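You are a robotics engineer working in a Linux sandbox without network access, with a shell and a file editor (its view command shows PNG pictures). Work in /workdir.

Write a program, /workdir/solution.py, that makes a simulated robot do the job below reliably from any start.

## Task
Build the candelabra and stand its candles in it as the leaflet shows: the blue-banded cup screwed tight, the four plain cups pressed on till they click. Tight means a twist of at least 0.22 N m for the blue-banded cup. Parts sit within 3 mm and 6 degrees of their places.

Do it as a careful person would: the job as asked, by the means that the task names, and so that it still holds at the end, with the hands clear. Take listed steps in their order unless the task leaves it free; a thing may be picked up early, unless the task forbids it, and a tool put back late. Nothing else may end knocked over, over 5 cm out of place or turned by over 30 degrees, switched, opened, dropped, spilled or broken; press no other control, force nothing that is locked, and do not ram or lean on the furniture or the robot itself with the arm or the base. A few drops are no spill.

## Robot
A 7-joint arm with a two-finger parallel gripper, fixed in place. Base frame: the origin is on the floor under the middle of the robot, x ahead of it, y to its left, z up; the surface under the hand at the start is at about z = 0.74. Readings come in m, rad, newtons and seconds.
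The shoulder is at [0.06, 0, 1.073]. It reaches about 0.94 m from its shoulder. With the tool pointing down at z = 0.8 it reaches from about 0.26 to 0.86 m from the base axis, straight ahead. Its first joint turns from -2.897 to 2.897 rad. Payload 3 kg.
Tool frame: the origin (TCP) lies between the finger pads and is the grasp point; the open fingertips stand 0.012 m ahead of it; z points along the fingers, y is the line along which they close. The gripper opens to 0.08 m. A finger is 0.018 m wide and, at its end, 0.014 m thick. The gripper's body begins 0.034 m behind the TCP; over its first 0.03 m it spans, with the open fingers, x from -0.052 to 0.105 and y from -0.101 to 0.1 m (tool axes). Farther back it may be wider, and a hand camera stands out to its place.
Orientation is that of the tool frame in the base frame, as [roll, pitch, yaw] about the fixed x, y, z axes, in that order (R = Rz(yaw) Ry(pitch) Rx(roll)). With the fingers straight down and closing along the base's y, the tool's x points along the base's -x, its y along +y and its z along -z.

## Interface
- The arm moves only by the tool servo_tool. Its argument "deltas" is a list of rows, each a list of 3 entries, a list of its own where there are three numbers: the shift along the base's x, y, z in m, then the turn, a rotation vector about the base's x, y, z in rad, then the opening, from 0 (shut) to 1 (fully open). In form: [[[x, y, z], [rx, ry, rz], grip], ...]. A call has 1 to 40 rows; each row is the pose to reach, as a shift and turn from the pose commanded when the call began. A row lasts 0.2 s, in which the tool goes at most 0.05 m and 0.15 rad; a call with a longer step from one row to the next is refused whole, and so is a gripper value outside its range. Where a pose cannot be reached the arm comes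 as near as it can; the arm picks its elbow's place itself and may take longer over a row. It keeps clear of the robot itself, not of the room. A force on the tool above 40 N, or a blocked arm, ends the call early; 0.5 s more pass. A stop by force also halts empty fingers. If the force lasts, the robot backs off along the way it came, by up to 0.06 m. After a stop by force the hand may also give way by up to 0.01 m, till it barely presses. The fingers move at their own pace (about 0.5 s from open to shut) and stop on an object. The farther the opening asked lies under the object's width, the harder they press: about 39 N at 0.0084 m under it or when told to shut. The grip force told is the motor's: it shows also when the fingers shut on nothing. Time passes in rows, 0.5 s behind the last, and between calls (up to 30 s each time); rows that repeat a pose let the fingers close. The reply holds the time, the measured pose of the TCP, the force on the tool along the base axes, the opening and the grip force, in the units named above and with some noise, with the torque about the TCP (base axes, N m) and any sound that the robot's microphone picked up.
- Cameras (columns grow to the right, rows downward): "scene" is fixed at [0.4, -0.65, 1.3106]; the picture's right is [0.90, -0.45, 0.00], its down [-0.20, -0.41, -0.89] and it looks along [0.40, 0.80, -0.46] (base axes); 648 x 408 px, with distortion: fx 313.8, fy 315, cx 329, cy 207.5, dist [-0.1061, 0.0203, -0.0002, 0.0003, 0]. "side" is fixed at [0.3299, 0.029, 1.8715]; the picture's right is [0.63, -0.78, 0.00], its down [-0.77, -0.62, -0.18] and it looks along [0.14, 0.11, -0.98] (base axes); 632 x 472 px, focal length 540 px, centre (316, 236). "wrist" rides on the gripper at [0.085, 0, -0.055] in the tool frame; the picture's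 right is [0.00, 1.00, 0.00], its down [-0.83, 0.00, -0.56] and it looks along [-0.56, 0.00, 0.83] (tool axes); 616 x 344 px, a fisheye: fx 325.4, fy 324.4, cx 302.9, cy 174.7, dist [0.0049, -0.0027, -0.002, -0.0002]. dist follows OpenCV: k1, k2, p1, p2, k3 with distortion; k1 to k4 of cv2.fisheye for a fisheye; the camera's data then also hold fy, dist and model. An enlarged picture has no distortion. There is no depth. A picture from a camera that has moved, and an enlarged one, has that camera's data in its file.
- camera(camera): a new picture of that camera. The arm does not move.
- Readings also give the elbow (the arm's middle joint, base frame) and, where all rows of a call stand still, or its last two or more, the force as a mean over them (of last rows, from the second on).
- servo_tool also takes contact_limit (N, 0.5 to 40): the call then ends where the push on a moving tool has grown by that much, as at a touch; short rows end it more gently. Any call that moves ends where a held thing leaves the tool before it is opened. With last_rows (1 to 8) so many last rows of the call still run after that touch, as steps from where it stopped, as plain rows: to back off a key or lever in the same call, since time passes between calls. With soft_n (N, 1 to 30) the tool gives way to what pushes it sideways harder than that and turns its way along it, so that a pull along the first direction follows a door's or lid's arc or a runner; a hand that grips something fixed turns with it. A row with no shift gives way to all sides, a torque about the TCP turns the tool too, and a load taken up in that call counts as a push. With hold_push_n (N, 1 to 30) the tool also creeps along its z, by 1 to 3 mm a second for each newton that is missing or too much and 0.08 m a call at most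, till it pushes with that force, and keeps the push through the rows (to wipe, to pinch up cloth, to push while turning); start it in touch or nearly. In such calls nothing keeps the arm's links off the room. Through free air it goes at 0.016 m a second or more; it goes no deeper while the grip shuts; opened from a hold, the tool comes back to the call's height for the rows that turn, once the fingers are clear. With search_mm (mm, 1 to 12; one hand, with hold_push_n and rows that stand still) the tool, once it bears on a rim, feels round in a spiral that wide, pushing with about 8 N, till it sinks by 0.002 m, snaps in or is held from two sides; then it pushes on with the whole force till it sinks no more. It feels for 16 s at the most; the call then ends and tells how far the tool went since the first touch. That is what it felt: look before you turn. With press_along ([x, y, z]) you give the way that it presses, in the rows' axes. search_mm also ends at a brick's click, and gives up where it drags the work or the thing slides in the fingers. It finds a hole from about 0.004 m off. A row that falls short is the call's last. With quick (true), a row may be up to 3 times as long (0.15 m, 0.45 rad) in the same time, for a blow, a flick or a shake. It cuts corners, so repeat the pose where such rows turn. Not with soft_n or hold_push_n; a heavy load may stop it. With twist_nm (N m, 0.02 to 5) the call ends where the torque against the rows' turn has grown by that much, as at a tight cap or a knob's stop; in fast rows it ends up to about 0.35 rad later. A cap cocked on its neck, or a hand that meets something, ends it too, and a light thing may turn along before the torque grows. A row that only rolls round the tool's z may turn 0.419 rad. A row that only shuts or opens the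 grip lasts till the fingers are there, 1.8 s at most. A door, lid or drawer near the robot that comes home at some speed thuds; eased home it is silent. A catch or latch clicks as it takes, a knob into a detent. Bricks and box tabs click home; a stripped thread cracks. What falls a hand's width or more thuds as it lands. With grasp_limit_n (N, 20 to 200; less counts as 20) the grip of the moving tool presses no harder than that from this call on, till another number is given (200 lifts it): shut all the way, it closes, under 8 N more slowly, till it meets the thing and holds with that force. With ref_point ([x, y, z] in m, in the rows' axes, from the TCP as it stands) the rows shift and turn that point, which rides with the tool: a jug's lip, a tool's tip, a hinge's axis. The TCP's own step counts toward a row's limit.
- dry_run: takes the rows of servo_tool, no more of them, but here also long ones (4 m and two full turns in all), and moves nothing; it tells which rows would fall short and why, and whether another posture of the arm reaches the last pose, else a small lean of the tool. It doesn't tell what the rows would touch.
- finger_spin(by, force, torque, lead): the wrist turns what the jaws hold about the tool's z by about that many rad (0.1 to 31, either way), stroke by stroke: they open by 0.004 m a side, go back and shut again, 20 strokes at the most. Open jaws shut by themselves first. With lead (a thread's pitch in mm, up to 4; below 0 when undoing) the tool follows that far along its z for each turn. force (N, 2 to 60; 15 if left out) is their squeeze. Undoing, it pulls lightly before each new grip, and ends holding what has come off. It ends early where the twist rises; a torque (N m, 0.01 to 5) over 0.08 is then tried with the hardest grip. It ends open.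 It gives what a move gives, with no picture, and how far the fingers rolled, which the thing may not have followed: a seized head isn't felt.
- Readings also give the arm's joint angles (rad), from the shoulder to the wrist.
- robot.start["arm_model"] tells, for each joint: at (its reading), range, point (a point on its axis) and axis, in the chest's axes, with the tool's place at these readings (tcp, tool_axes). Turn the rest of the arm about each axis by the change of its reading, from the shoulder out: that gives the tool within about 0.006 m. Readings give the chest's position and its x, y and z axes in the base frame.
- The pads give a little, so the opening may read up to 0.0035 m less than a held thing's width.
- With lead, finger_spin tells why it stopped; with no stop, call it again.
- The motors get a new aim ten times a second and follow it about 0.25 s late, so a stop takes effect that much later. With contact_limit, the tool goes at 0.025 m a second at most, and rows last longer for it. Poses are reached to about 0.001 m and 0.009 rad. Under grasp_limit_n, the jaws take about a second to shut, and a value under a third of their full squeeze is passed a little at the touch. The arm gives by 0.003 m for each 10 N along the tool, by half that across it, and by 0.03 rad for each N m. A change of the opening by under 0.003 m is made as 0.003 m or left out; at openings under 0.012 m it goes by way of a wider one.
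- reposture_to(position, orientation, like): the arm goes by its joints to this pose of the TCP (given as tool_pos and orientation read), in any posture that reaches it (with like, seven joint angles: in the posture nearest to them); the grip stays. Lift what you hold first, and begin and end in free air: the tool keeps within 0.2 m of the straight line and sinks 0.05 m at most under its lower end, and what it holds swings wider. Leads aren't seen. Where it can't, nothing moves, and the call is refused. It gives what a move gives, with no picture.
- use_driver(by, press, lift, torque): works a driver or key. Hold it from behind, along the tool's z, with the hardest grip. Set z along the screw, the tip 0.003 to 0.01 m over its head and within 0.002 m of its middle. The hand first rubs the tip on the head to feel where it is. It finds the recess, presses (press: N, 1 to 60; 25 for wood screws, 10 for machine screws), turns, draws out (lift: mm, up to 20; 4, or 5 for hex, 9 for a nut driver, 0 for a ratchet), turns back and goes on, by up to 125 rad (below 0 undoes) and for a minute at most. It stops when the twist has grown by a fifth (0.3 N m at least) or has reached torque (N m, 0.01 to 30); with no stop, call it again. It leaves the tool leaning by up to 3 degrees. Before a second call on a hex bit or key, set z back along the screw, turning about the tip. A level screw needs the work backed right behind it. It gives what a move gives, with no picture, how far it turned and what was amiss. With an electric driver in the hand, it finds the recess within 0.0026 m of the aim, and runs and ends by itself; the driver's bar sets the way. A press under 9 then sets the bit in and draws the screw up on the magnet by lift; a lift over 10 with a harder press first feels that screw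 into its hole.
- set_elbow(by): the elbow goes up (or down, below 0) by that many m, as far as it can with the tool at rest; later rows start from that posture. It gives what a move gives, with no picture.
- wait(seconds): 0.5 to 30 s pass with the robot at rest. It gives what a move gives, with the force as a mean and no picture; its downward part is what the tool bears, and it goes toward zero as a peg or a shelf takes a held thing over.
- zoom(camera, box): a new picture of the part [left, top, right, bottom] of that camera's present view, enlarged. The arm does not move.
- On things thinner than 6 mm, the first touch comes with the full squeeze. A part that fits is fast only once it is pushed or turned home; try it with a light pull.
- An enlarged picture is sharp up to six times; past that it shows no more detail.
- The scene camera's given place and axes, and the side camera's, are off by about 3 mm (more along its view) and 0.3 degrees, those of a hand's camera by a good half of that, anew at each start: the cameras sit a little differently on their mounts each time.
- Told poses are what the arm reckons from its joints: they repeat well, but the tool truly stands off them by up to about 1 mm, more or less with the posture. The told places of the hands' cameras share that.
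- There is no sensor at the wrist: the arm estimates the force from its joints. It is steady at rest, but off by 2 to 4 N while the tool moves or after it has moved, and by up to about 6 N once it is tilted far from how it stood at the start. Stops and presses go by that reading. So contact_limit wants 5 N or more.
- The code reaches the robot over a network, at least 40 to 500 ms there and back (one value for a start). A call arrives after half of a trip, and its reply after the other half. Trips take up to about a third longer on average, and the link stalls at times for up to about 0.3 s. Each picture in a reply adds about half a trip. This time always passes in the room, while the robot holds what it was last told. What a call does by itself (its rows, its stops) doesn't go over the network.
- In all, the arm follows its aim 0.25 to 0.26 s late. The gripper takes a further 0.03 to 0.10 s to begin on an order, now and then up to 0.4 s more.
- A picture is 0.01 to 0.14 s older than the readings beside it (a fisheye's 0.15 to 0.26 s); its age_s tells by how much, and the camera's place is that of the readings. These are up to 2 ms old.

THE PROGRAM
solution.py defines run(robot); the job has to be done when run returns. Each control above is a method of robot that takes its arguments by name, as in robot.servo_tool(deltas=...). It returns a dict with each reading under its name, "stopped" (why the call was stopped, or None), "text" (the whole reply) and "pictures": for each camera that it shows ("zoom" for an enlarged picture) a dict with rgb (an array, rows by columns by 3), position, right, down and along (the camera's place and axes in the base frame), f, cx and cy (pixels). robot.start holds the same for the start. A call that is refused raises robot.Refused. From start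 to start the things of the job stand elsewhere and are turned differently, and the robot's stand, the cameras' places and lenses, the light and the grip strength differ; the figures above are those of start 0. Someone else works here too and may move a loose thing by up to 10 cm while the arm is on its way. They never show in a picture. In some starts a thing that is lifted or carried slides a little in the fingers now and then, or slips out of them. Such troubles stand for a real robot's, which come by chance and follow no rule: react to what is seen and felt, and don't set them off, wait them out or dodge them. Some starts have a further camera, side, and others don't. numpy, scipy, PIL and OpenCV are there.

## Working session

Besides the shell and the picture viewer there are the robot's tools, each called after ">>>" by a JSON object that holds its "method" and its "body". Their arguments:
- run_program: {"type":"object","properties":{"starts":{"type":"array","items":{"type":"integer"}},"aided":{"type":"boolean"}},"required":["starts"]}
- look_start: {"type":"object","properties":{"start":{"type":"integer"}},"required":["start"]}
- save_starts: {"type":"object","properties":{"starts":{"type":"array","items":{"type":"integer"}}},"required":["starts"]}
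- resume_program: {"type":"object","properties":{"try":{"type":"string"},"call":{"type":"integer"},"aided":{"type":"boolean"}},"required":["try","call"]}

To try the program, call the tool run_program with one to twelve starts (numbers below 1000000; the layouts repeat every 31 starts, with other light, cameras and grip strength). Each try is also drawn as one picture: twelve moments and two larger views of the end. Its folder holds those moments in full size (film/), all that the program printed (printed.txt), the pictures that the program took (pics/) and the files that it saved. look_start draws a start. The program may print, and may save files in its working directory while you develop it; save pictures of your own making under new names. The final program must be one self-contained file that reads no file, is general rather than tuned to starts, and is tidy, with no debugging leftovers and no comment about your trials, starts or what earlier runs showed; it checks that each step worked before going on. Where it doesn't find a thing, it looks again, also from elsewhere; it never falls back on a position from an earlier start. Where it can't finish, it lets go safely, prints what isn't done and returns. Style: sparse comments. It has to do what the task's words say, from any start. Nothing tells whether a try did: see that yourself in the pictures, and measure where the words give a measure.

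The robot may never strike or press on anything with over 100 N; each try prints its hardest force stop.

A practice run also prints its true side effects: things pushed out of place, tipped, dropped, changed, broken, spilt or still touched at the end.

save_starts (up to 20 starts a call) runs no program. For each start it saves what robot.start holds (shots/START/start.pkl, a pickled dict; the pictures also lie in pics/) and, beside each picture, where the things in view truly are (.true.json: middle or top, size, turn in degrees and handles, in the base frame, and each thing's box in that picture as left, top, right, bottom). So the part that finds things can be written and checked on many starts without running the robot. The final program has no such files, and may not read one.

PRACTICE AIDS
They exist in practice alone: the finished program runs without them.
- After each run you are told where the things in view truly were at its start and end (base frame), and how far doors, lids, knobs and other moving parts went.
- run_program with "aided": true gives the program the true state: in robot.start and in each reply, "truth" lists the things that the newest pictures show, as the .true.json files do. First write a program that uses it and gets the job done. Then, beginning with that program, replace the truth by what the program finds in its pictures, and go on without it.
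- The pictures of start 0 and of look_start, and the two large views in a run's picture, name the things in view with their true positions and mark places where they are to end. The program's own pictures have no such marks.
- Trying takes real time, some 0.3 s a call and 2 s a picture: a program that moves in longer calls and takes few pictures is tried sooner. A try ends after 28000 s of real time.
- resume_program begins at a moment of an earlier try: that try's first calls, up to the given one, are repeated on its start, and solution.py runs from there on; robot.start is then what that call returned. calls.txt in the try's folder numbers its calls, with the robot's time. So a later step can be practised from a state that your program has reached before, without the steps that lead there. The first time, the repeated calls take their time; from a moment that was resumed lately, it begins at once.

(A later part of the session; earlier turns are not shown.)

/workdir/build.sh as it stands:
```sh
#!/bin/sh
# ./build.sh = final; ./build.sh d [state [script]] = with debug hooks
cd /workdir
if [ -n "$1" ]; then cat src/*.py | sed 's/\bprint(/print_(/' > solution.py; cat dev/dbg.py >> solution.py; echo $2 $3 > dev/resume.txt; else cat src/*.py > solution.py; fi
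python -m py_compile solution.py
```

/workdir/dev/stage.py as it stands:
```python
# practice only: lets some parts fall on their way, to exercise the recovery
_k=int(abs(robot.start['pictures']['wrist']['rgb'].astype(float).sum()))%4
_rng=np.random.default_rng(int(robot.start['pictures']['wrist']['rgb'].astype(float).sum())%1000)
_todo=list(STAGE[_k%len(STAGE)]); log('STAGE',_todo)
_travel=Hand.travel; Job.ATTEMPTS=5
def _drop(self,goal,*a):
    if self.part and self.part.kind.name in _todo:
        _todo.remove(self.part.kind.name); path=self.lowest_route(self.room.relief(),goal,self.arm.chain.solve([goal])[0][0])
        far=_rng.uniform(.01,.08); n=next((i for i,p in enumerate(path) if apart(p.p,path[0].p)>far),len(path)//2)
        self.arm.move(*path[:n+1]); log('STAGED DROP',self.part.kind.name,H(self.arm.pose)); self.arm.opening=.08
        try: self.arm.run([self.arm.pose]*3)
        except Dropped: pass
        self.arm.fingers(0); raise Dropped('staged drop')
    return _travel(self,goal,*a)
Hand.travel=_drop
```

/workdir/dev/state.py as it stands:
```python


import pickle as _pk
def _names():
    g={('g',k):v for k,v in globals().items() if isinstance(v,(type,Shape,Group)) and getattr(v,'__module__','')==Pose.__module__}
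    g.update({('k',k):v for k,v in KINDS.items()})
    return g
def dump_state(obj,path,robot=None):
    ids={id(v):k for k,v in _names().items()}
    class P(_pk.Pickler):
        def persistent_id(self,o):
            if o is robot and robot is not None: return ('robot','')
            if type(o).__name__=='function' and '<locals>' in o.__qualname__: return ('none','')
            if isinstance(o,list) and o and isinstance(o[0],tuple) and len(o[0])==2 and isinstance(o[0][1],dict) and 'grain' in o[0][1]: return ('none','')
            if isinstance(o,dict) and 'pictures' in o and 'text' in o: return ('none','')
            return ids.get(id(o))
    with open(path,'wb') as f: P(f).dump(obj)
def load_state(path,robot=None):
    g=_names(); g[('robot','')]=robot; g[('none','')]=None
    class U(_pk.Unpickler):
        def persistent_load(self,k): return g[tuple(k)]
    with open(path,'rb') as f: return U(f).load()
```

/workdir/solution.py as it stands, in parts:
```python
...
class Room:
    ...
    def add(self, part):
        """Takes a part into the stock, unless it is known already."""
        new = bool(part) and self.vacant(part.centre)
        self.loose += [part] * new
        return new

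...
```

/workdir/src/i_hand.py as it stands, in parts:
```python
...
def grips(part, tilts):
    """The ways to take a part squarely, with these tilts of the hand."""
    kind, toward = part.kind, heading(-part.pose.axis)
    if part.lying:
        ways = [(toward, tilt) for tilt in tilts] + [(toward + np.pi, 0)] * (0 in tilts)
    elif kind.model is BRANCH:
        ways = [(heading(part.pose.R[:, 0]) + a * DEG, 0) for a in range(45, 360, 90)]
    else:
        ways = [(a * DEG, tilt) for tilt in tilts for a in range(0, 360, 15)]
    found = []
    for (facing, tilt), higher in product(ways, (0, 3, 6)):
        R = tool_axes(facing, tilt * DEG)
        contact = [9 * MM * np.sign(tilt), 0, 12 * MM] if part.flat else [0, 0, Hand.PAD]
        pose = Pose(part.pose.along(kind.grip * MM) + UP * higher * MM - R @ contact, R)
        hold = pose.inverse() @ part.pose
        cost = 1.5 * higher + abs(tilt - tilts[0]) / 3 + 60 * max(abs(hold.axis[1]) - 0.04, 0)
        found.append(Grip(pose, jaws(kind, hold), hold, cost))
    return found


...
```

```bash
cd /workdir && sed -i 's/for (facing, tilt), higher in product(ways, (0, 3, 6)):/for (facing, tilt), higher in product(ways, (0, 3, 4.5, 6)):/' src/i_hand.py; sed -n 30,200p src/a_base.py; cat src/b_shapes.py src/d_view.py src/f_room.py
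```

```text
def turn_between(old, new):
    return Rotation.from_matrix(new @ old.T).as_rotvec()


def level(angle):
    return np.array([np.cos(angle), np.sin(angle), 0.0])


def heading(v):
    return np.arctan2(v[1], v[0])


def wrap(angle, period=2 * np.pi):
    return (angle + period / 2) % period - period / 2


def apart(a, b):
    """Distance seen from above."""
    return np.hypot(a[0] - b[0], a[1] - b[1])


def at_height(p, z):
    return np.array([p[0], p[1], z])


def on_sphere(count):
    """Evenly spread directions, from straight down to straight up."""
    z = np.linspace(-1, 1, count + 2)[1:-1]
    angle, r = np.arange(count) * 2.39996, np.sqrt(1 - z * z)
    return np.c_[r * np.cos(angle), r * np.sin(angle), z]


class Pose(NamedTuple):
    p: np.ndarray
    R: np.ndarray = np.eye(3)

    @property
    def axis(self):
        return self.R[:, 2]

    @property
    def lean(self):
        return np.arccos(np.clip(self.R[2, 2], -1, 1))

    def __matmul__(self, other):
        return Pose(self.point(other.p), self.R @ other.R)

    def inverse(self):
        return Pose(-self.p @ self.R, self.R.T)

    def point(self, local):
        return self.p + np.asarray(local) @ self.R.T

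    def local(self, point):
        return (point - self.p) @ self.R

    def along(self, distance):
        return self.p + self.axis * distance

    def shifted(self, by):
        return Pose(self.p + by, self.R)

    def turned(self, vector, about):
        R = turn(vector)
        return Pose(about + R @ (self.p - about), R @ self.R)


class Shape:
    """A turned part, given by its section in mm: (radius, height), from the bottom's middle
    outward, up, and inward again. The corners listed in rings show as edges from any side."""

    def __init__(self, section, rings=(), seen=(0, np.inf)):
        self.section = np.array(section, float) * MM
        self.rings = self.section[list(rings)]
        self.seen = np.array(seen) * MM
        self.radius, self.height = self.section.max(0)
        solid = np.zeros((int(self.height / MM * 4) + 9, int(self.radius / MM * 4) + 9), np.uint8)
        cv2.fillPoly(solid, [np.round(self.section / MM * 4 + 4).astype(np.int32)], 1)
        solid[:, :4] = solid[:, 4:5]
        self.solid = cv2.erode(solid, np.ones((3, 3))) > 0
        points, normals = [], []
        for a, b in zip(self.section[:-1], self.section[1:]):
            count = max(2, int(np.linalg.norm(b - a) / (0.8 * MM)))
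            points += list(np.linspace(a, b, count))
            normals += [unit([b[1] - a[1], a[0] - b[0]])] * count
        self.points, self.normals = np.array(points), np.array(normals)

    def edges(self, eye, step):
        """Points and directions of the edges that show from eye, all in the part's frame."""
        far, facing = np.hypot(*eye[:2]) + 1e-9, heading(eye)
        (r, h), (nr, nh) = self.points.T, self.normals.T
        angles = np.arange(0, 2 * np.pi, min(step / self.radius, 0.3))
        front = nr[:, None] * (far * np.cos(angles) - r[:, None]) + (nh * (eye[2] - h))[:, None] > 0
        i, j = np.nonzero(front[1:] != front[:-1])
        corner = np.abs(r[i + 1] - r[i]) + np.abs(h[i + 1] - h[i]) < 1e-9
        circles = [np.c_[r[i], h[i], angles[j]][corner]]
        for ring in self.rings:
            circles.append(np.c_[np.tile(ring, (len(angles), 1)), angles])
        cr, ch, ca = np.unique(np.vstack(circles), axis=0).T
        every = np.maximum(1, np.sqrt(self.radius / np.maximum(cr, MM))).astype(int)
        keep = (np.round(ca / angles[1]) % every == 0) & (cr > MM)
        cr, ch, ca = cr[keep], ch[keep], ca[keep] + facing
        X = np.c_[cr * np.cos(ca), cr * np.sin(ca), ch]
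        T = np.c_[-np.sin(ca), np.cos(ca), 0 * ca]
        cosine = (r - nh * (eye[2] - h) / np.where(nr == 0, 1e-9, nr)) / far
        flank = np.nonzero(np.abs(cosine) < 1)[0]
        if len(flank):
            shown = 0.8 * MM * np.hypot(far, 1e-9) / np.linalg.norm(eye - [0, 0, self.height / 2])
            flank = flank[::max(1, int(step / max(shown, 0.2 * MM)))]
            a = facing + np.r_[1, -1][:, None] * np.arccos(cosine[flank])
            a, k = a.ravel(), np.tile(flank, 2)
            X = np.vstack([X, np.c_[r[k] * np.cos(a), r[k] * np.sin(a), h[k]]])
            T = np.vstack([T, np.c_[-nh[k] * np.cos(a), -nh[k] * np.sin(a), nr[k]]])
        ray = unit(eye - X)
        walk = np.arange(0.8 * MM, np.hypot(2 * self.radius, self.height), 0.8 * MM)
        Q = X[:, None] + ray[:, None] * walk[:, None]
        rows = np.clip(Q[..., 2] / MM * 4 + 4.5, 0, self.solid.shape[0] - 1).astype(int)
        cols = np.clip(np.hypot(Q[..., 0], Q[..., 1]) / MM * 4 + 4.5, 0, self.solid.shape[1] - 1).astype(int)
        keep = ~self.solid[rows, cols].any(1) & (np.abs((T * ray).sum(1)) < 0.995)
        keep &= (X[:, 2] >= self.seen[0]) & (X[:, 2] <= self.seen[1])
        return X[keep], T[keep]

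    @cached_property
    def surface(self):
        angles = np.arange(0, 2 * np.pi, 1.4 * MM / self.radius)
        r, h = self.points.T[:, :, None]
        return np.stack([r * np.cos(angles), r * np.sin(angles), h + 0 * angles], -1).reshape(-1, 3)


class Group:
    """Several turned parts with parallel axes, each with its place in mm."""

    def __init__(self, *members):
        self.members = [(shape, np.array(place, float) * MM) for shape, place in members]
        self.radius = max(shape.radius + np.hypot(*place[:2]) for shape, place in self.members)
        self.height = max(shape.height + place[2] for shape, place in self.members)
        self.surface = np.vstack([shape.surface + place for shape, place in self.members])

    def edges(self, eye, step):
        found = [(shape.edges(eye - place, step), place) for shape, place in self.members]
        return np.vstack([X + place for (X, _), place in found]), np.vstack([T for (_, T), _ in found])


def lookup(image, u, v):
    """Bilinear samples of an image at arrays of columns and rows."""
    shape = np.shape(u)
    count = int(np.prod(shape))
    flat = [np.resize(np.asarray(a, np.float32).ravel(), (count // 1024 + 1, 1024)) for a in (u, v)]
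    out = cv2.remap(image, *flat, cv2.INTER_LINEAR, borderMode=cv2.BORDER_REPLICATE)
    return out.reshape(-1, *image.shape[2:])[:count].reshape(shape + image.shape[2:])


class View:
    """A picture with its camera. hidden(points) tells which points the hand covers."""

    def __init__(self, picture, camera, hidden=None):
        self.rgb = np.asarray(picture["rgb"])[..., :3]
        self.camera, self.eye, self.hidden = camera, camera.p, hidden
        self.f, self.fy = picture["f"], picture.get("fy") or picture["f"]
        self.centre = picture["cx"] - 0.5, picture["cy"] - 0.5
        self.fisheye = picture["dist"] if picture.get("model") == "fisheye" else None
        logs = np.log(cv2.GaussianBlur(self.rgb.astype(np.float32), (0, 0), 0.8) + 8)
        r, g, b = logs.transpose(2, 0, 1)
        self.tones = np.dstack([r - g, g - b, g])
        self.contrast = np.dstack([2 * (r - g), 1.5 * (g - b), (r + g + b) / 3])

    def bent(self, angle):
        return angle * np.polyval([*self.fisheye[::-1], 1], angle ** 2)

    def project(self, points):
        d = self.camera.local(points)
        if self.fisheye is None:
            scale = 1 / np.maximum(d[..., 2], 1e-6)
        else:
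            off = np.hypot(d[..., 0], d[..., 1]) + 1e-12
            scale = self.bent(np.arctan2(off, d[..., 2])) / off
        return self.centre[0] + self.f * scale * d[..., 0], self.centre[1] + self.fy * scale * d[..., 1]

    def ray(self, u, v):
        x, y = (u - self.centre[0]) / self.f, (v - self.centre[1]) / self.fy
        z = np.ones_like(x)
        if self.fisheye is not None:
            off = np.hypot(x, y) + 1e-12
            z = off / np.tan(off * off / self.bent(off))
        return unit(np.stack([x, y, z], -1)) @ self.camera.R.T

    def inside(self, u, v, margin=2):
        rows, cols = self.rgb.shape[:2]
        return (u >= margin) & (u <= cols - 1 - margin) & (v >= margin) & (v <= rows - 1 - margin)

    def shows(self, points):
        seen = self.inside(*self.project(points), margin=4)
        return seen & ~self.hidden(points) if self.hidden else seen

    def pixel(self, point):
        """The size of a pixel at that point."""
        return np.linalg.norm(point - self.eye) / self.f

    def outline(self, model, pose, step):
        """The model's visible edge points, with the directions along and across the edges."""
        X, T = model.edges(pose.local(self.eye), step)
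        X, T = pose.point(X), T @ pose.R.T
        seen = self.shows(X)
        ray = unit(X[seen] - self.eye)
        across = unit(np.cross(T[seen], ray))
        return X[seen], np.cross(ray, across), across

    def crossings(self, X, along, across, reach):
        """Offsets and strengths of the edges that run like the model's within reach of its points."""
        pixel = max(self.pixel(X.mean(0)), 0.08 * MM)
        count = int(reach / pixel) + 4
        s = np.arange(-count, count + 1) * pixel
        side = np.array([-2.0, 0.0, 2.0]) * pixel
        strip = X[:, None, None] + across[:, None, None] * s[:, None, None] + along[:, None, None] * side[:, None]
        tones = lookup(self.contrast, *self.project(strip))
        mean = tones.mean(2)
        rise = np.linalg.norm(mean[:, 2:] - mean[:, :-2], axis=-1)
        slant = np.linalg.norm(tones[:, 1:-1, 2] - tones[:, 1:-1, 0], axis=-1) / 2
        a, b, c = rise[:, :-2], rise[:, 1:-1], rise[:, 2:]
        peak = (b >= a) & (b > c) & (slant[:, 1:-1] < 0.5 * b)
        offset = s[2:-2] + pixel * np.clip(0.5 * (a - c) / np.minimum(a - 2 * b + c, -1e-9), -0.5, 0.5)
        floor = 0.012 + np.percentile(rise, 30, axis=1, keepdims=True)
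        over = np.maximum(b - floor, 0)
        return offset, peak * over / (over + 0.04)


class Match(NamedTuple):
    pose: Pose
    score: float


def freedom(shifts, turns=(), lever=(0, 0, 0)):
    """The ways a pose may change, each vector as long as the change to be expected.
    The lever leads from the point that it turns about to the model's middle."""
    return np.array([np.r_[s, 0, 0, 0] for s in shifts] + [np.r_[np.cross(t, lever), t] for t in turns]).T


def refine(views, model, pose, free, reach=2 * MM):
    """Draws the model onto the pictures' edges. The score is the share of its outline that is there."""
    pivot, moved, score = model.height / 2, np.zeros(free.shape[1]), 0.0
    for span in (reach, reach / 2, 0.6 * MM):
        centre = pose.along(pivot)
        slopes, offsets, strengths, grains = [], [], [], []
        for view in views:
            X, along, across = view.outline(model, pose, max(1.2 * MM, 3 * view.pixel(centre)))
            if len(X) < 8:
                continue
            offset, strength = view.crossings(X, along, across, 1.5 * span + view.pixel(centre))
            best = np.argsort(-strength, axis=1)[:, :6]
            offsets.append(np.take_along_axis(offset, best, 1))
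            strengths.append(np.take_along_axis(strength, best, 1))
            slopes.append(np.c_[across, np.cross(X - centre, across)] @ free)
            grains.append(np.full(len(X), max(0.22 * MM, 0.7 * view.pixel(centre))))
        if not slopes:
            return Match(pose, 0.0)
        J, offset, strength, grain = np.vstack(slopes), np.vstack(offsets), np.vstack(strengths), np.hstack(grains)
        change, index = np.zeros(free.shape[1]), np.arange(len(J))
        for width in np.geomspace(span, span / 3, 8):
            width = np.maximum(width, grain)
            pull = strength * np.exp(-0.5 * ((offset - (J @ change)[:, None]) / width[:, None]) ** 2)
            pick = pull.argmax(1)
            weight = pull[index, pick] / (4 * width) ** 2
            change = np.linalg.solve(J.T @ (J * weight[:, None]) + np.eye(len(change)),
                                     J.T @ (weight * offset[index, pick]) - moved)
        moved += change
        step = free @ change
        pose = pose.turned(step[3:], centre).shifted(step[:3])
        near = np.abs(offset - (J @ change)[:, None]) < 1.6 * grain[:, None]
        score = np.minimum(1, 2 * (strength * near).max(1)).mean()
    return Match(pose, score)


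def scan(view, model, poses, spread, ways=np.eye(3)[:2], keep=3):
    """Slides each pose over a grid of shifts and returns those that best meet the picture's edges."""
    centre = poses[0].along(model.height / 2)
    pitch = max(spread / 22, 0.8 * MM, view.pixel(centre))
    smooth = cv2.GaussianBlur(view.contrast, (0, 0), max(0.5, 0.55 * pitch / view.pixel(centre)))
    gx, gy = (cv2.Sobel(smooth, -1, *d) * (pitch / view.pixel(centre) / 4) for d in ((1, 0), (0, 1)))
    xx, yy, xy = (gx * gx).sum(2), (gy * gy).sum(2), (gx * gy).sum(2)
    size = np.hypot(xx - yy, 2 * xy) + 1e-9
    weight = np.sqrt(size) / (np.sqrt(size) + 0.08) / size
    field = np.dstack([(xx - yy) * weight, 2 * xy * weight])
    ticks = np.arange(-round(spread / pitch), round(spread / pitch) + 1) * pitch
    shifts = np.stack(np.meshgrid(ticks, ticks), -1) @ np.asarray(ways)
    found = []
    for pose in poses:
        X, _, across = view.outline(model, pose, max(3 * MM, 2 * pitch))
        if len(X) < 8:
            continue
        u, v = view.project(X)
        u2, v2 = view.project(X + across * MM)
        angle = 2 * np.arctan2(v2 - v, u2 - u)
        U, V = view.project(X + shifts[:, :, None])
        agree = (lookup(field, U, V) * np.c_[np.cos(angle), np.sin(angle)]).sum(-1)
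        score = (np.maximum(agree, 0) * view.inside(U, V)).mean(-1)
        for i, j in zip(*np.nonzero(score == ndimage.maximum_filter(score, 5))):
            found.append(Match(pose.shifted(shifts[i, j]), score[i, j]))
    return [match.pose for match in sorted(found, key=lambda m: -m.score)[:keep]]


def locate(views, model, poses, free, spread, ways=np.eye(3)[:2], keep=3):
    starts = scan(views[0], model, poses, spread, ways, keep)
    matches = [refine(views, model, pose, free, max(1.5 * MM, spread / 20)) for pose in starts]
    return max(matches, key=lambda m: m.score, default=Match(poses[0], 0.0))


def disc(radius):
    size = 2 * int(round(radius)) + 1
    return cv2.getStructuringElement(cv2.MORPH_ELLIPSE, (size, size))


def grown(mask, by):
    return cv2.dilate(mask.astype(np.uint8), disc(by)) > 0


def large_patches(mask, area):
    _, labels, stats, _ = cv2.connectedComponentsWithStats(mask.astype(np.uint8), connectivity=4)
    return mask & (stats[:, cv2.CC_STAT_AREA] >= area)[labels]


def roughness(view):
    smooth = cv2.GaussianBlur(view.contrast, (0, 0), 0.8)
    return np.sqrt(sum((cv2.Sobel(smooth, -1, *d) ** 2).sum(2) for d in ((1, 0), (0, 1)))) / 8


def table_tone(views):
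    """The most common tone of the smooth and light parts of the pictures."""
    tones = np.vstack([cv2.blur(v.tones, (5, 5))[(roughness(v) < 0.01) & (v.rgb[..., 1] > 90)][::7] for v in views])
    counts, *edges = np.histogram2d(*tones[:, :2].T, bins=np.arange(-0.5, 0.5, 0.005))
    peak = np.unravel_index(ndimage.gaussian_filter(counts, 1.5).argmax(), counts.shape)
    near = np.linalg.norm(tones[:, :2] - edges[0][list(peak)], axis=1) < 0.02
    return np.median(tones[near], axis=0)


def materials(view, tone):
    """Masks of what a picture shows, by its tones against the table's."""
    red, yellow, light = (view.tones - tone).transpose(2, 0, 1)
    brass = yellow - 0.9 * red > 0.27
    grey = (np.abs(red) < 0.06) & (np.abs(yellow) < 0.08) & (light < 0.3) & (light > -0.9)
    if tone[2] < np.log(250):
        grey &= ~grown(view.rgb.min(2) > 250, 1)  # white paper burns out before the table does
    rough = roughness(view)
    table = large_patches(~grown(~grey | (rough > max(0.011, 3 * np.percentile(rough, 15))), 2), 3500)
    plain = grey & (rough < 0.028)
    table = grey & grown(ndimage.binary_dilation(table, iterations=9, mask=plain), 2)
    brown = ~brass & (red > 0.13) & (yellow > 0.17)
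    brown = large_patches(grown(~grown(~brown, 2), 2), 500)
    return dict(brass=brass, plain=plain, table=table, wood=brown & (red < yellow), ground=table | brown)


class Plan:
    """What pictures from above show of each place of a level grid, at any height."""
    CELL, CELLS, SPREAD, SIZE = 4 * MM, 520, 1.7, 900
    BITS = ["seen", "brass", "plain", "table", "wood", "ground"]

    def __init__(self, views, middle):
        self.corner = middle[:2] - self.CELL * self.CELLS / 2
        self.tone, self.sheets = table_tone(views), []
        slopes = np.linspace(-self.SPREAD, self.SPREAD, self.SIZE)
        rays = np.stack([*np.meshgrid(slopes, slopes), np.full((self.SIZE,) * 2, -1.0)], -1)
        for view in views:
            u, v = (a.astype(np.float32) for a in view.project(view.eye + rays))
            rows, cols = view.rgb.shape[:2]
            seen = view.shows(view.eye + view.ray(*np.meshgrid(np.arange(0.0, cols, 4), np.arange(0.0, rows, 4))))
            seen = cv2.resize(cv2.erode(seen.astype(np.uint8), disc(1)), (cols, rows)) > 0
            masks = dict(materials(view, self.tone), seen=seen)
            bits = np.packbits([masks[name] & seen for name in self.BITS], axis=0, bitorder="little")[0]
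            bits, grey = cv2.remap(bits, u, v, cv2.INTER_NEAREST), lookup(view.contrast, u, v)[..., 2]
            grain = cv2.GaussianBlur(grey, (0, 0), 1.5) - cv2.GaussianBlur(grey, (0, 0), 5)
            grain *= (bits > 0) / np.sqrt(cv2.GaussianBlur(grain ** 2, (0, 0), 6) + 1e-3)
            grain = np.clip(32 * grain, -127, 127).round().astype(np.int8)
            self.sheets.append((view.eye, dict(bits=bits, grain=grain)))

    def layers(self, name, z):
        for eye, sheet in self.sheets:
            scale = (self.SIZE - 1) / (2 * self.SPREAD * (eye[2] - z))
            mapping = np.c_[np.eye(2) * scale * self.CELL, (self.corner - eye[:2]) * scale + (self.SIZE - 1) / 2]
            yield cv2.warpAffine(sheet[name], mapping, (self.CELLS,) * 2, flags=cv2.WARP_INVERSE_MAP)

    def votes(self, name, z):
        return sum(bits >> self.BITS.index(name) & 1 for bits in self.layers("bits", z))

    def share(self, name, z):
        return self.votes(name, z) / np.maximum(self.votes("seen", z), 2)

    def heights(self, table):
        """How high things reach over each place: up to where the ground shows behind them or,
        for broad things with a pattern, up to the level at which the pictures agree."""
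        levels = np.arange(4, 320, 6) * MM
        top, solid = np.zeros((self.CELLS,) * 2), True
        agreement = np.zeros((len(levels), *top.shape), np.float32)
        for i, h in enumerate(levels):
            seen, ground = self.votes("seen", table + h), self.votes("ground", table + h)
            solid = (solid | (h < 62 * MM)) & (seen >= 2) & (ground == 0)
            top[solid] = h
            grains = [grain / np.float32(32) for grain in self.layers("grain", table + h)]
            pairs = np.maximum(seen * (seen - np.float32(1)), 6)
            agreement[i] = (sum(grains) ** 2 - sum(g * g for g in grains)) / pairs * (ground <= seen // 3)
        ndimage.gaussian_filter(agreement, (1, 2.5, 2.5), output=agreement)
        sure = large_patches(agreement.max(0) > 0.2, 400)
        surface = ndimage.median_filter(levels[agreement.argmax(0)], 5)
        distance, nearest = ndimage.distance_transform_edt(~sure, return_indices=True)
        broad = grown(~grown(top == 0, 9), 14)
        ceiling = surface[tuple(nearest)] + 15 * MM + 2 * distance * self.CELL
        top = np.where(broad, np.minimum(top, ceiling), top)
        top *= ndimage.binary_opening(top > 0, np.ones((2, 2))) | (top > 80 * MM)
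        return np.maximum(top, surface * (sure & grown(broad, 10) & (surface > 80 * MM)))

    def table_level(self, guess, views):
        """The table's height, from the broad brass foot that stands on it."""
        levels = guess + np.arange(-0.08, 0.08, 0.004)
        z = levels[np.argmax([(self.share("brass", z) ** 4).sum() for z in levels])]
        depth = ndimage.distance_transform_edt(grown(self.share("brass", z) > 0.5, 1))
        place = self.place(np.unravel_index(cv2.blur(depth, (5, 5)).argmax(), depth.shape))
        fit = refine(views, FOOT, Pose(at_height(place, z - 10 * MM)), freedom(np.eye(3) * 10 * MM), 8 * MM)
        return fit.pose.p[2]

    def table_top(self, z):
        bare = large_patches(self.share("table", z) > 0.5, 500) & (self.votes("seen", z) > 2)
        top = np.zeros(bare.shape, np.uint8)
        if not bare.any():
            raise Trouble("the table was not seen")
        return cv2.fillConvexPoly(top, cv2.convexHull(cv2.findNonZero(bare.astype(np.uint8))), 1) > 0

    def boards(self, z):
        """Wooden holders, with the places that their parts hide."""
        wood = large_patches(grown(~grown(self.share("wood", z) < 0.5, 1), 1), 60)
        outlines, _ = cv2.findContours(wood.astype(np.uint8), cv2.RETR_EXTERNAL, cv2.CHAIN_APPROX_SIMPLE)
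        filled = np.zeros(wood.shape, np.uint8)
        for outline in outlines:
            cv2.fillConvexPoly(filled, cv2.convexHull(outline), 1)
        return (filled > 0) & (self.share("table", z) < 0.5)

    def place(self, cell):
        return np.r_[self.corner + np.array(cell[::-1]) * self.CELL, 0]

    def distances(self, point):
        x, y = (self.corner - point[:2])[:, None] + np.arange(self.CELLS) * self.CELL
        return np.hypot(x, y[:, None])

    def cells(self, points):
        index = np.clip(np.round((points[..., :2] - self.corner) / self.CELL).astype(int), 0, self.CELLS - 1)
        return index[..., 1], index[..., 0]

    def spot(self, cell):
        mask = np.zeros((self.CELLS,) * 2, bool)
        mask[cell] = True
        return mask

    def at(self, image, points):
        return image[self.cells(points)]
```

```bash
cd /workdir && : > dev/resume.txt && ./build.sh && awk 'length>120{print FILENAME": "FNR}' solution.py; python - <<'E'
import ast,re
src=open('/workdir/solution.py').read(); t=ast.parse(src)
names=set()
for n in ast.walk(t):
    if isinstance(n,(ast.FunctionDef,ast.ClassDef)): names.add(n.name)
    if isinstance(n,ast.Name) and isinstance(n.ctx,ast.Store): names.add(n.id)
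    if isinstance(n,ast.Attribute) and isinstance(n.ctx,ast.Store): names.add(n.attr)
print([n for n in names if len(re.findall(r'\b'+re.escape(n)+r'\b',src))<2])
for fn in ast.walk(t):
    if isinstance(fn,ast.FunctionDef):
        st={n.id for n in ast.walk(fn) if isinstance(n,ast.Name) and isinstance(n.ctx,ast.Store)}|{a.arg for a in fn.args.args}
        ld={n.id for n in ast.walk(fn) if isinstance(n,ast.Name) and isinstance(n.ctx,ast.Load)}
        if st-ld-{'_','self'}: print(fn.name,st-ld-{'_','self'})
E
grep -n "#" solution.py | cut -c1-140; wc -l solution.py; cp solution.py /tmp/final_a.py
```

```text
['__matmul__', '__str__']
edges {'eye', 'step'}
make_room {'attempt'}
look_over {'attempt'}
447:        self.low[[0, 3]], self.high[[0, 3]] = (-2.0, 0.56), (2.0, 2.9)  # clear of the stand, the elbow bent
715:        grey &= ~grown(view.rgb.min(2) > 250, 1)  # white paper burns out before the table does
1984 solution.py
```

>>> {"method": "run_program", "body": {"starts": [20,21,22,23]}}

```text
start 20: the program ran to its end; ended at 7829 s after 4041 calls; force stops 0; side effects: none; picture: runs/044_start20/film.png
truly, at the start (base frame, m): candelabra foot middle [0.578, 0.463, 0.834], turned 16.0 degrees; china stem middle [0.761, -0.002, 0.775], turned -160.0 degrees; brass collar middle [0.475, 0.33, 0.747], turned 153.0 degrees; four-armed branch middle [0.675, 0.188, 0.765], turned 6.0 degrees; china ball middle [0.451, 0.271, 0.756], turned 118.0 degrees; drip pan middle [0.211, 0.581, 0.765], turned -45.0 degrees; blue taper candle middle [0.793, 0.347, 0.796], turned -42.0 degrees; drip pan middle [0.272, 0.52, 0.765], turned -45.0 degrees; blue taper candle middle [0.833, 0.311, 0.796], turned -42.0 degrees; drip pan middle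 [0.334, 0.458, 0.765], turned -45.0 degrees; blue taper candle middle [0.872, 0.275, 0.796], turned -42.0 degrees; drip pan middle [0.296, 0.606, 0.765], turned -45.0 degrees; blue taper candle middle [0.715, 0.418, 0.796], turned -42.0 degrees; drip pan middle [0.358, 0.544, 0.765], turned -45.0 degrees; cream taper candle middle [0.754, 0.382, 0.796], turned -42.0 degrees; plain brass cup middle [0.26, 0.416, 0.754], turned -91.0 degrees
truly, at the end (base frame, m): candelabra foot middle [0.578, 0.463, 0.834], turned 15.0 degrees; china stem middle [0.578, 0.463, 0.803], turned -130.0 degrees; brass collar middle [0.578, 0.464, 0.845], turned -178.0 degrees; four-armed branch middle [0.579, 0.463, 0.861], turned -4.0 degrees; china ball middle [0.579, 0.463, 0.898], turned 116.0 degrees; drip pan middle [0.578, 0.463, 0.919], turned -33.0 degrees; blue taper candle middle [0.793, 0.347, 0.796], turned -42.0 degrees; drip pan middle [0.491, 0.469, 0.877], turned -28.0 degrees; blue taper candle middle [0.833, 0.311, 0.796], turned -42.0 degrees; drip pan middle [0.573, 0.375, 0.877], turned -53.0 degrees; blue taper candle middle [0.872, 0.275, 0.796], turned -42.0 degrees; drip pan middle [0.666, 0.457, 0.877], turned -7.0 degrees; blue taper candle middle [0.798, 0.104, 0.79], turned -39.0 degrees; drip pan middle [0.585, 0.551, 0.877], turned -59.0 degrees; cream taper candle middle [0.551, 0.258, 0.79], turned -43.0 degrees; plain brass cup middle [0.453, 0.287, 0.754], turned -107.0 degrees
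Trouble: the part slipped out of the fingers
Trouble: no stem was found
Trouble: no stem was found
Trouble: the part slipped out of the fingers
Trouble: the part slipped out of the fingers
Trouble: the fingers met something beside the plain cup
Trouble: the part slipped out of the fingers
Trouble: the plain cup has rolled away
Trouble: the part slipped out of the fingers
Trouble: no plain cup was found
Trouble: no plain cup was found
Trouble: no plain cup was found
Trouble: no plain cup was found
Trouble: no plain cup was found
Trouble: no plain cup was found
Trouble: no plain cup was found
Trouble: no plain cup was found
Trouble: no plain cup was found
Trouble: no plain cup was found
Trouble: no plain cup was found
Trouble: no plain cup was found
Trouble: no plain cup was found
Trouble: no plain cup was found
Trouble: no plain cup was found
Trouble: no plain cup was found
Giving up: too many attempts
Not done: plain cup on arm 4, blue candle on arm 1, blue candle on arm 2, blue candle on arm 3, blue candle on arm 4, cream candle in the middle

start 21: the program ran to its end; ended at 1866 s after 797 calls; force stops 0; side effects: none; picture: runs/044_start21/film.png
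truly, at the start (base frame, m): candelabra foot middle [0.445, 0.443, 0.834], turned -30.0 degrees; china stem middle [0.752, 0.339, 0.775], turned -112.0 degrees; brass collar middle [0.222, 0.355, 0.747], turned 52.0 degrees; four-armed branch middle [0.541, 0.159, 0.765], turned 0.0 degrees; china ball middle [0.339, 0.294, 0.756], turned -115.0 degrees; drip pan middle [0.069, 0.581, 0.765], turned -45.0 degrees; blue taper candle middle [0.692, 0.256, 0.796], turned -44.0 degrees; drip pan middle [0.131, 0.52, 0.765], turned -45.0 degrees; blue taper candle middle [0.73, 0.219, 0.796], turned -44.0 degrees; drip pan middle [0.192, 0.458, 0.765], turned -45.0 degrees; blue taper candle middle [0.768, 0.182, 0.796], turned -44.0 degrees; drip pan middle [0.155, 0.606, 0.765], turned -45.0 degrees; blue taper candle middle [0.616, 0.33, 0.796], turned -44.0 degrees; drip pan middle [0.217, 0.544, 0.765], turned -45.0 degrees; cream taper candle middle [0.654, 0.293, 0.796], turned -44.0 degrees; plain brass cup middle [0.28, 0.474, 0.762], turned 119.0 degrees
truly, at the end (base frame, m): candelabra foot middle [0.445, 0.443, 0.834], turned -30.0 degrees; china stem middle [0.445, 0.443, 0.803], turned -107.0 degrees; brass collar middle [0.445, 0.443, 0.845], turned 56.0 degrees; four-armed branch middle [0.445, 0.443, 0.861], turned 4.0 degrees; china ball middle [0.445, 0.442, 0.898], turned -119.0 degrees; drip pan middle [0.533, 0.449, 0.877], turned -62.0 degrees; blue taper candle middle [0.452, 0.355, 0.943], turned -47.0 degrees; drip pan middle [0.451, 0.355, 0.877], turned -2.0 degrees; blue taper candle middle [0.533, 0.449, 0.943], turned -46.0 degrees; drip pan middle [0.445, 0.444, 0.919], turned -41.0 degrees; blue taper candle middle [0.358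, 0.436, 0.943], turned -48.0 degrees; drip pan middle [0.358, 0.437, 0.877], turned -64.0 degrees; blue taper candle middle [0.439, 0.531, 0.943], turned -50.0 degrees; drip pan middle [0.439, 0.531, 0.877], turned -65.0 degrees; cream taper candle middle [0.445, 0.443, 0.985], turned -40.0 degrees; plain brass cup middle [0.439, 0.531, 0.895], turned 54.0 degrees
Trouble: the plain cup is no longer where it was
The candelabra is built and its candles stand.

start 22: the program ran to its end; ended at 3613 s after 1784 calls; force stops 0; side effects: none; picture: runs/044_start22/film.png
truly, at the start (base frame, m): candelabra foot middle [0.591, 0.383, 0.834], turned 115.0 degrees; china stem middle [0.844, 0.01, 0.775], turned -48.0 degrees; brass collar middle [0.263, 0.341, 0.747], turned 96.0 degrees; four-armed branch middle [0.682, 0.089, 0.765], turned 0.0 degrees; china ball middle [0.447, 0.287, 0.756], turned 129.0 degrees; drip pan middle [0.211, 0.511, 0.765], turned -45.0 degrees; blue taper candle middle [0.826, 0.228, 0.796], turned -55.0 degrees; drip pan middle [0.272, 0.449, 0.765], turned -45.0 degrees; blue taper candle middle [0.856, 0.185, 0.796], turned -55.0 degrees; drip pan middle [0.334, 0.388, 0.765], turned -45.0 degrees; blue taper candle middle [0.886, 0.141, 0.796], turned -55.0 degrees; drip pan middle [0.296, 0.535, 0.765], turned -45.0 degrees; blue taper candle middle [0.765, 0.315, 0.796], turned -55.0 degrees; drip pan middle [0.358, 0.473, 0.765], turned -45.0 degrees; cream taper candle middle [0.795, 0.271, 0.796], turned -55.0 degrees; plain brass cup middle [0.348, 0.714, 0.754], turned -64.0 degrees
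truly, at the end (base frame, m): candelabra foot middle [0.591, 0.382, 0.834], turned 115.0 degrees; china stem middle [0.591, 0.382, 0.803], turned -42.0 degrees; brass collar middle [0.591, 0.382, 0.845], turned 101.0 degrees; four-armed branch middle [0.592, 0.382, 0.861], turned -10.0 degrees; china ball middle [0.591, 0.383, 0.898], turned 130.0 degrees; drip pan middle [0.575, 0.295, 0.877], turned -91.0 degrees; blue taper candle middle [0.607, 0.468, 0.943], turned -60.0 degrees; drip pan middle [0.678, 0.366, 0.877], turned 16.0 degrees; blue taper candle middle [0.505, 0.398, 0.943], turned -58.0 degrees; drip pan middle [0.592, 0.383, 0.919], turned -40.0 degrees; blue taper candle middle [0.575, 0.296, 0.943], turned -56.0 degrees; drip pan middle [0.505, 0.398, 0.877], turned -49.0 degrees; blue taper candle middle [0.678, 0.366, 0.943], turned -54.0 degrees; drip pan middle [0.607, 0.469, 0.877], turned -65.0 degrees; cream taper candle middle [0.591, 0.383, 0.985], turned -34.0 degrees; plain brass cup middle [0.505, 0.398, 0.895], turned -140.0 degrees
Trouble: the plain cup has rolled away
Trouble: no plain cup was found
Trouble: no plain cup was found
Trouble: no plain cup was found
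Trouble: no plain cup was found
Trouble: no plain cup was found
Trouble: no plain cup was found
Trouble: no plain cup was found
The candelabra is built and its candles stand.

start 23: the program ran to its end; ended at 1991 s after 802 calls; force stops 0; side effects: none; picture: runs/044_start23/film.png
truly, at the start (base frame, m): candelabra foot middle [0.489, 0.332, 0.834], turned 151.0 degrees; china stem middle [0.758, 0.011, 0.775], turned -39.0 degrees; brass collar middle [0.169, 0.376, 0.747], turned -50.0 degrees; four-armed branch middle [0.612, 0.089, 0.765], turned 0.0 degrees; china ball middle [0.441, 0.178, 0.756], turned 158.0 degrees; drip pan middle [0.146, 0.504, 0.765], turned -47.0 degrees; blue taper candle middle [0.795, 0.187, 0.796], turned -32.0 degrees; drip pan middle [0.206, 0.44, 0.765], turned -47.0 degrees; blue taper candle middle [0.84, 0.159, 0.796], turned -32.0 degrees; drip pan middle [0.266, 0.377, 0.765], turned -47.0 degrees; blue taper candle middle [0.885, 0.132, 0.796], turned -32.0 degrees; drip pan middle [0.232, 0.526, 0.765], turned -47.0 degrees; blue taper candle middle [0.704, 0.243, 0.796], turned -32.0 degrees; drip pan middle [0.293, 0.462, 0.765], turned -47.0 degrees; cream taper candle middle [0.749, 0.215, 0.796], turned -32.0 degrees; plain brass cup middle [0.419, 0.649, 0.754], turned -33.0 degrees
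truly, at the end (base frame, m): candelabra foot middle [0.489, 0.332, 0.834], turned 151.0 degrees; china stem middle [0.488, 0.332, 0.803], turned -46.0 degrees; brass collar middle [0.489, 0.332, 0.845], turned -42.0 degrees; four-armed branch middle [0.488, 0.333, 0.861], turned -7.0 degrees; china ball middle [0.489, 0.332, 0.898], turned 163.0 degrees; drip pan middle [0.489, 0.331, 0.919], turned -54.0 degrees; blue taper candle middle [0.498, 0.42, 0.943], turned -33.0 degrees; drip pan middle [0.478, 0.245, 0.877], turned -1.0 degrees; blue taper candle middle [0.478, 0.246, 0.943], turned -32.0 degrees; drip pan middle [0.576, 0.322, 0.877], turned -30.0 degrees; blue taper candle middle [0.575, 0.322, 0.943], turned -30.0 degrees; drip pan middle [0.499, 0.42, 0.877], turned -93.0 degrees; blue taper candle middle [0.401, 0.343, 0.943], turned -32.0 degrees; drip pan middle [0.401, 0.343, 0.877], turned -79.0 degrees; cream taper candle middle [0.488, 0.332, 0.985], turned -39.0 degrees; plain brass cup middle [0.401, 0.343, 0.895], turned -135.0 degrees
Trouble: the plain cup is no longer where it was
The candelabra is built and its candles stand.
```

View /workdir/runs/044_start20/film.png

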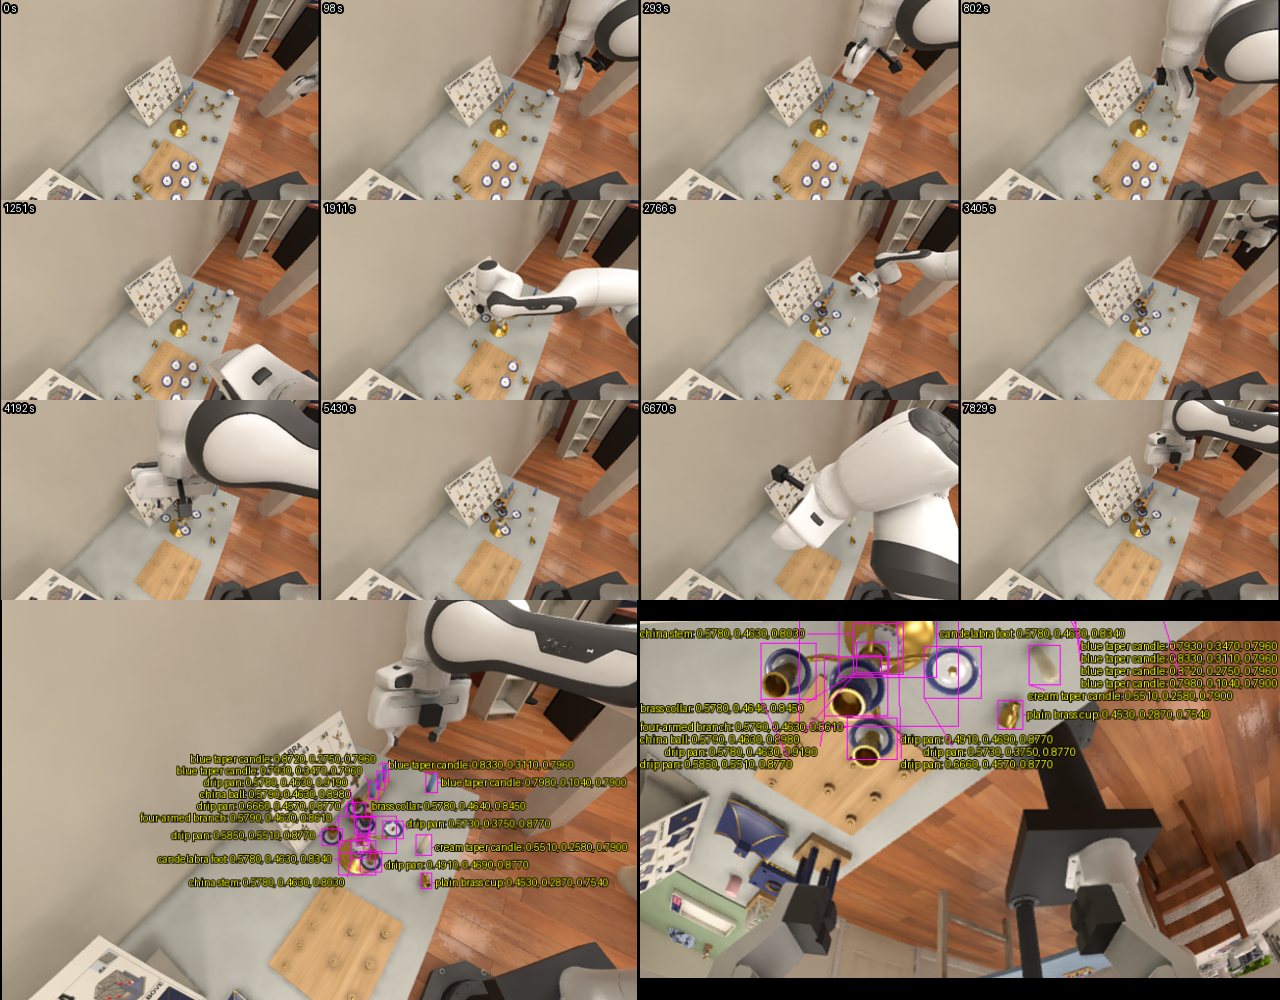

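```bash
cd /workdir; cat dev/state.py; cat dev/at.py; cat dev/off.py | head -30; python - <<'E'
import itertools
for run in ('044_start20','044_start22'):
    L=[l.split() for l in open(f'/workdir/runs/{run}/calls.txt')]
    cams=[int(l[0]) for l in L if l[-1]=='camera']
    gs=[]; 
    for c in cams:
        if gs and c-gs[-1][1]<8: gs[-1][1]=c; gs[-1][2]+=1
        else: gs.append([c,c,1])
    print(run,gs)
E
```

```text
import pickle as _pk
def _names():
    g={('g',k):v for k,v in globals().items() if isinstance(v,(type,Shape,Group)) and getattr(v,'__module__','')==Pose.__module__}
    g.update({('k',k):v for k,v in KINDS.items()})
    return g
def dump_state(obj,path,robot=None):
    ids={id(v):k for k,v in _names().items()}
    class P(_pk.Pickler):
        def persistent_id(self,o):
            if o is robot and robot is not None: return ('robot','')
            if type(o).__name__=='function' and '<locals>' in o.__qualname__: return ('none','')
            if isinstance(o,list) and o and isinstance(o[0],tuple) and len(o[0])==2 and isinstance(o[0][1],dict) and 'grain' in o[0][1]: return ('none','')
            if isinstance(o,dict) and 'pictures' in o and 'text' in o: return ('none','')
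            return ids.get(id(o))
    with open(path,'wb') as f: P(f).dump(obj)
def load_state(path,robot=None):
    g=_names(); g[('robot','')]=robot; g[('none','')]=None
    class U(_pk.Unpickler):
        def persistent_load(self,k): return g[tuple(k)]
    with open(path,'rb') as f: return U(f).load()
import json
exec(open('dev/ld.py').read())
ims=[]
for spec in sys.argv[1:]:
    run,x,y,k=spec.split(','); job=job_of(run); sh=shots(run); P=np.array([float(x)/1e3,float(y)/1e3,.765]); c=[]
    for n,f in sh.items():
        if 'zoom' not in f or n<10: continue
        p=json.load(open(f[:-4]+'.json')); d=np.linalg.norm(np.cross(P-p['position'],p['along']))
        if d<.035: c.append((n,f))
    print(spec,[n for n,f in c])
    for n,f in c[::max(1,len(c)//int(k))][:int(k)]: ims.append(text(cv2.resize(np.array(pic(f)['rgb'])[...,:3].astype('u1'),(400,400),interpolation=cv2.INTER_AREA),'%s %d'%(run,n)))
save('pics/t.png',ims,4)
import json,cv2,numpy as np,glob,pickle,os
def pic(f):
    f=f[:-4] if f.endswith('.png') else f
    c=json.load(open(f+'.json')); c['rgb']=cv2.imread(f+'.png')[...,::-1].copy(); return c
def survey(s): return [pic(f) for f in sorted(glob.glob(f'runs/009_start{s}/pics/*_wrist.png'))[-8:]]
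def truth(s):
    out={}
    for f in glob.glob(f'shots/{s}/pics/*.true.json'):
        for t in json.load(open(f))['things']: out[(t['name'],tuple(t['centre']))]=t
    return list(out.values())
def start(s): return pickle.load(open(f'shots/{s}/start.pkl','rb'))
def save(f,ims,nc=2,sc=1):
    ims=[np.dstack([i]*3) if i.ndim==2 else i for i in ims]
    ims=[cv2.resize(np.clip(i,0,255).astype('u1'),None,fx=sc,fy=sc,interpolation=cv2.INTER_AREA if sc<1 else cv2.INTER_CUBIC) for i in ims]
    H=max(i.shape[0] for i in ims)+2; W=max(i.shape[1] for i in ims)+2; nr=(len(ims)+nc-1)//nc
    c=np.zeros((H*nr,W*nc,3),np.uint8)
    for k,i in enumerate(ims): c[k//nc*H:k//nc*H+i.shape[0],k%nc*W:k%nc*W+i.shape[1]]=i
    cv2.imwrite(f,c[...,::-1])
044_start20 [[9, 69, 21], [213, 273, 21], [324, 402, 27], [495, 573, 27], [910, 988, 27], [1050, 1128, 27], [1310, 1388, 27], [1447, 1525, 27], [1655, 1733, 27], [1834, 1912, 27], [2055, 2133, 27], [2161, 2239, 27], [2319, 2397, 27], [2474, 2552, 27], [2628, 2706, 27], [2774, 2852, 27], [2949, 3027, 27], [3050, 3128, 27], [3190, 3268, 27], [3332, 3410, 27], [3478, 3556, 27], [3618, 3696, 27], [3763, 3841, 27], [3899, 3977, 27]]
044_start22 [[9, 69, 21], [213, 273, 21], [638, 698, 21], [730, 808, 27], [882, 960, 27], [1048, 1126, 27], [1193, 1271, 27], [1335, 1413, 27], [1511, 1589, 27]]
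```

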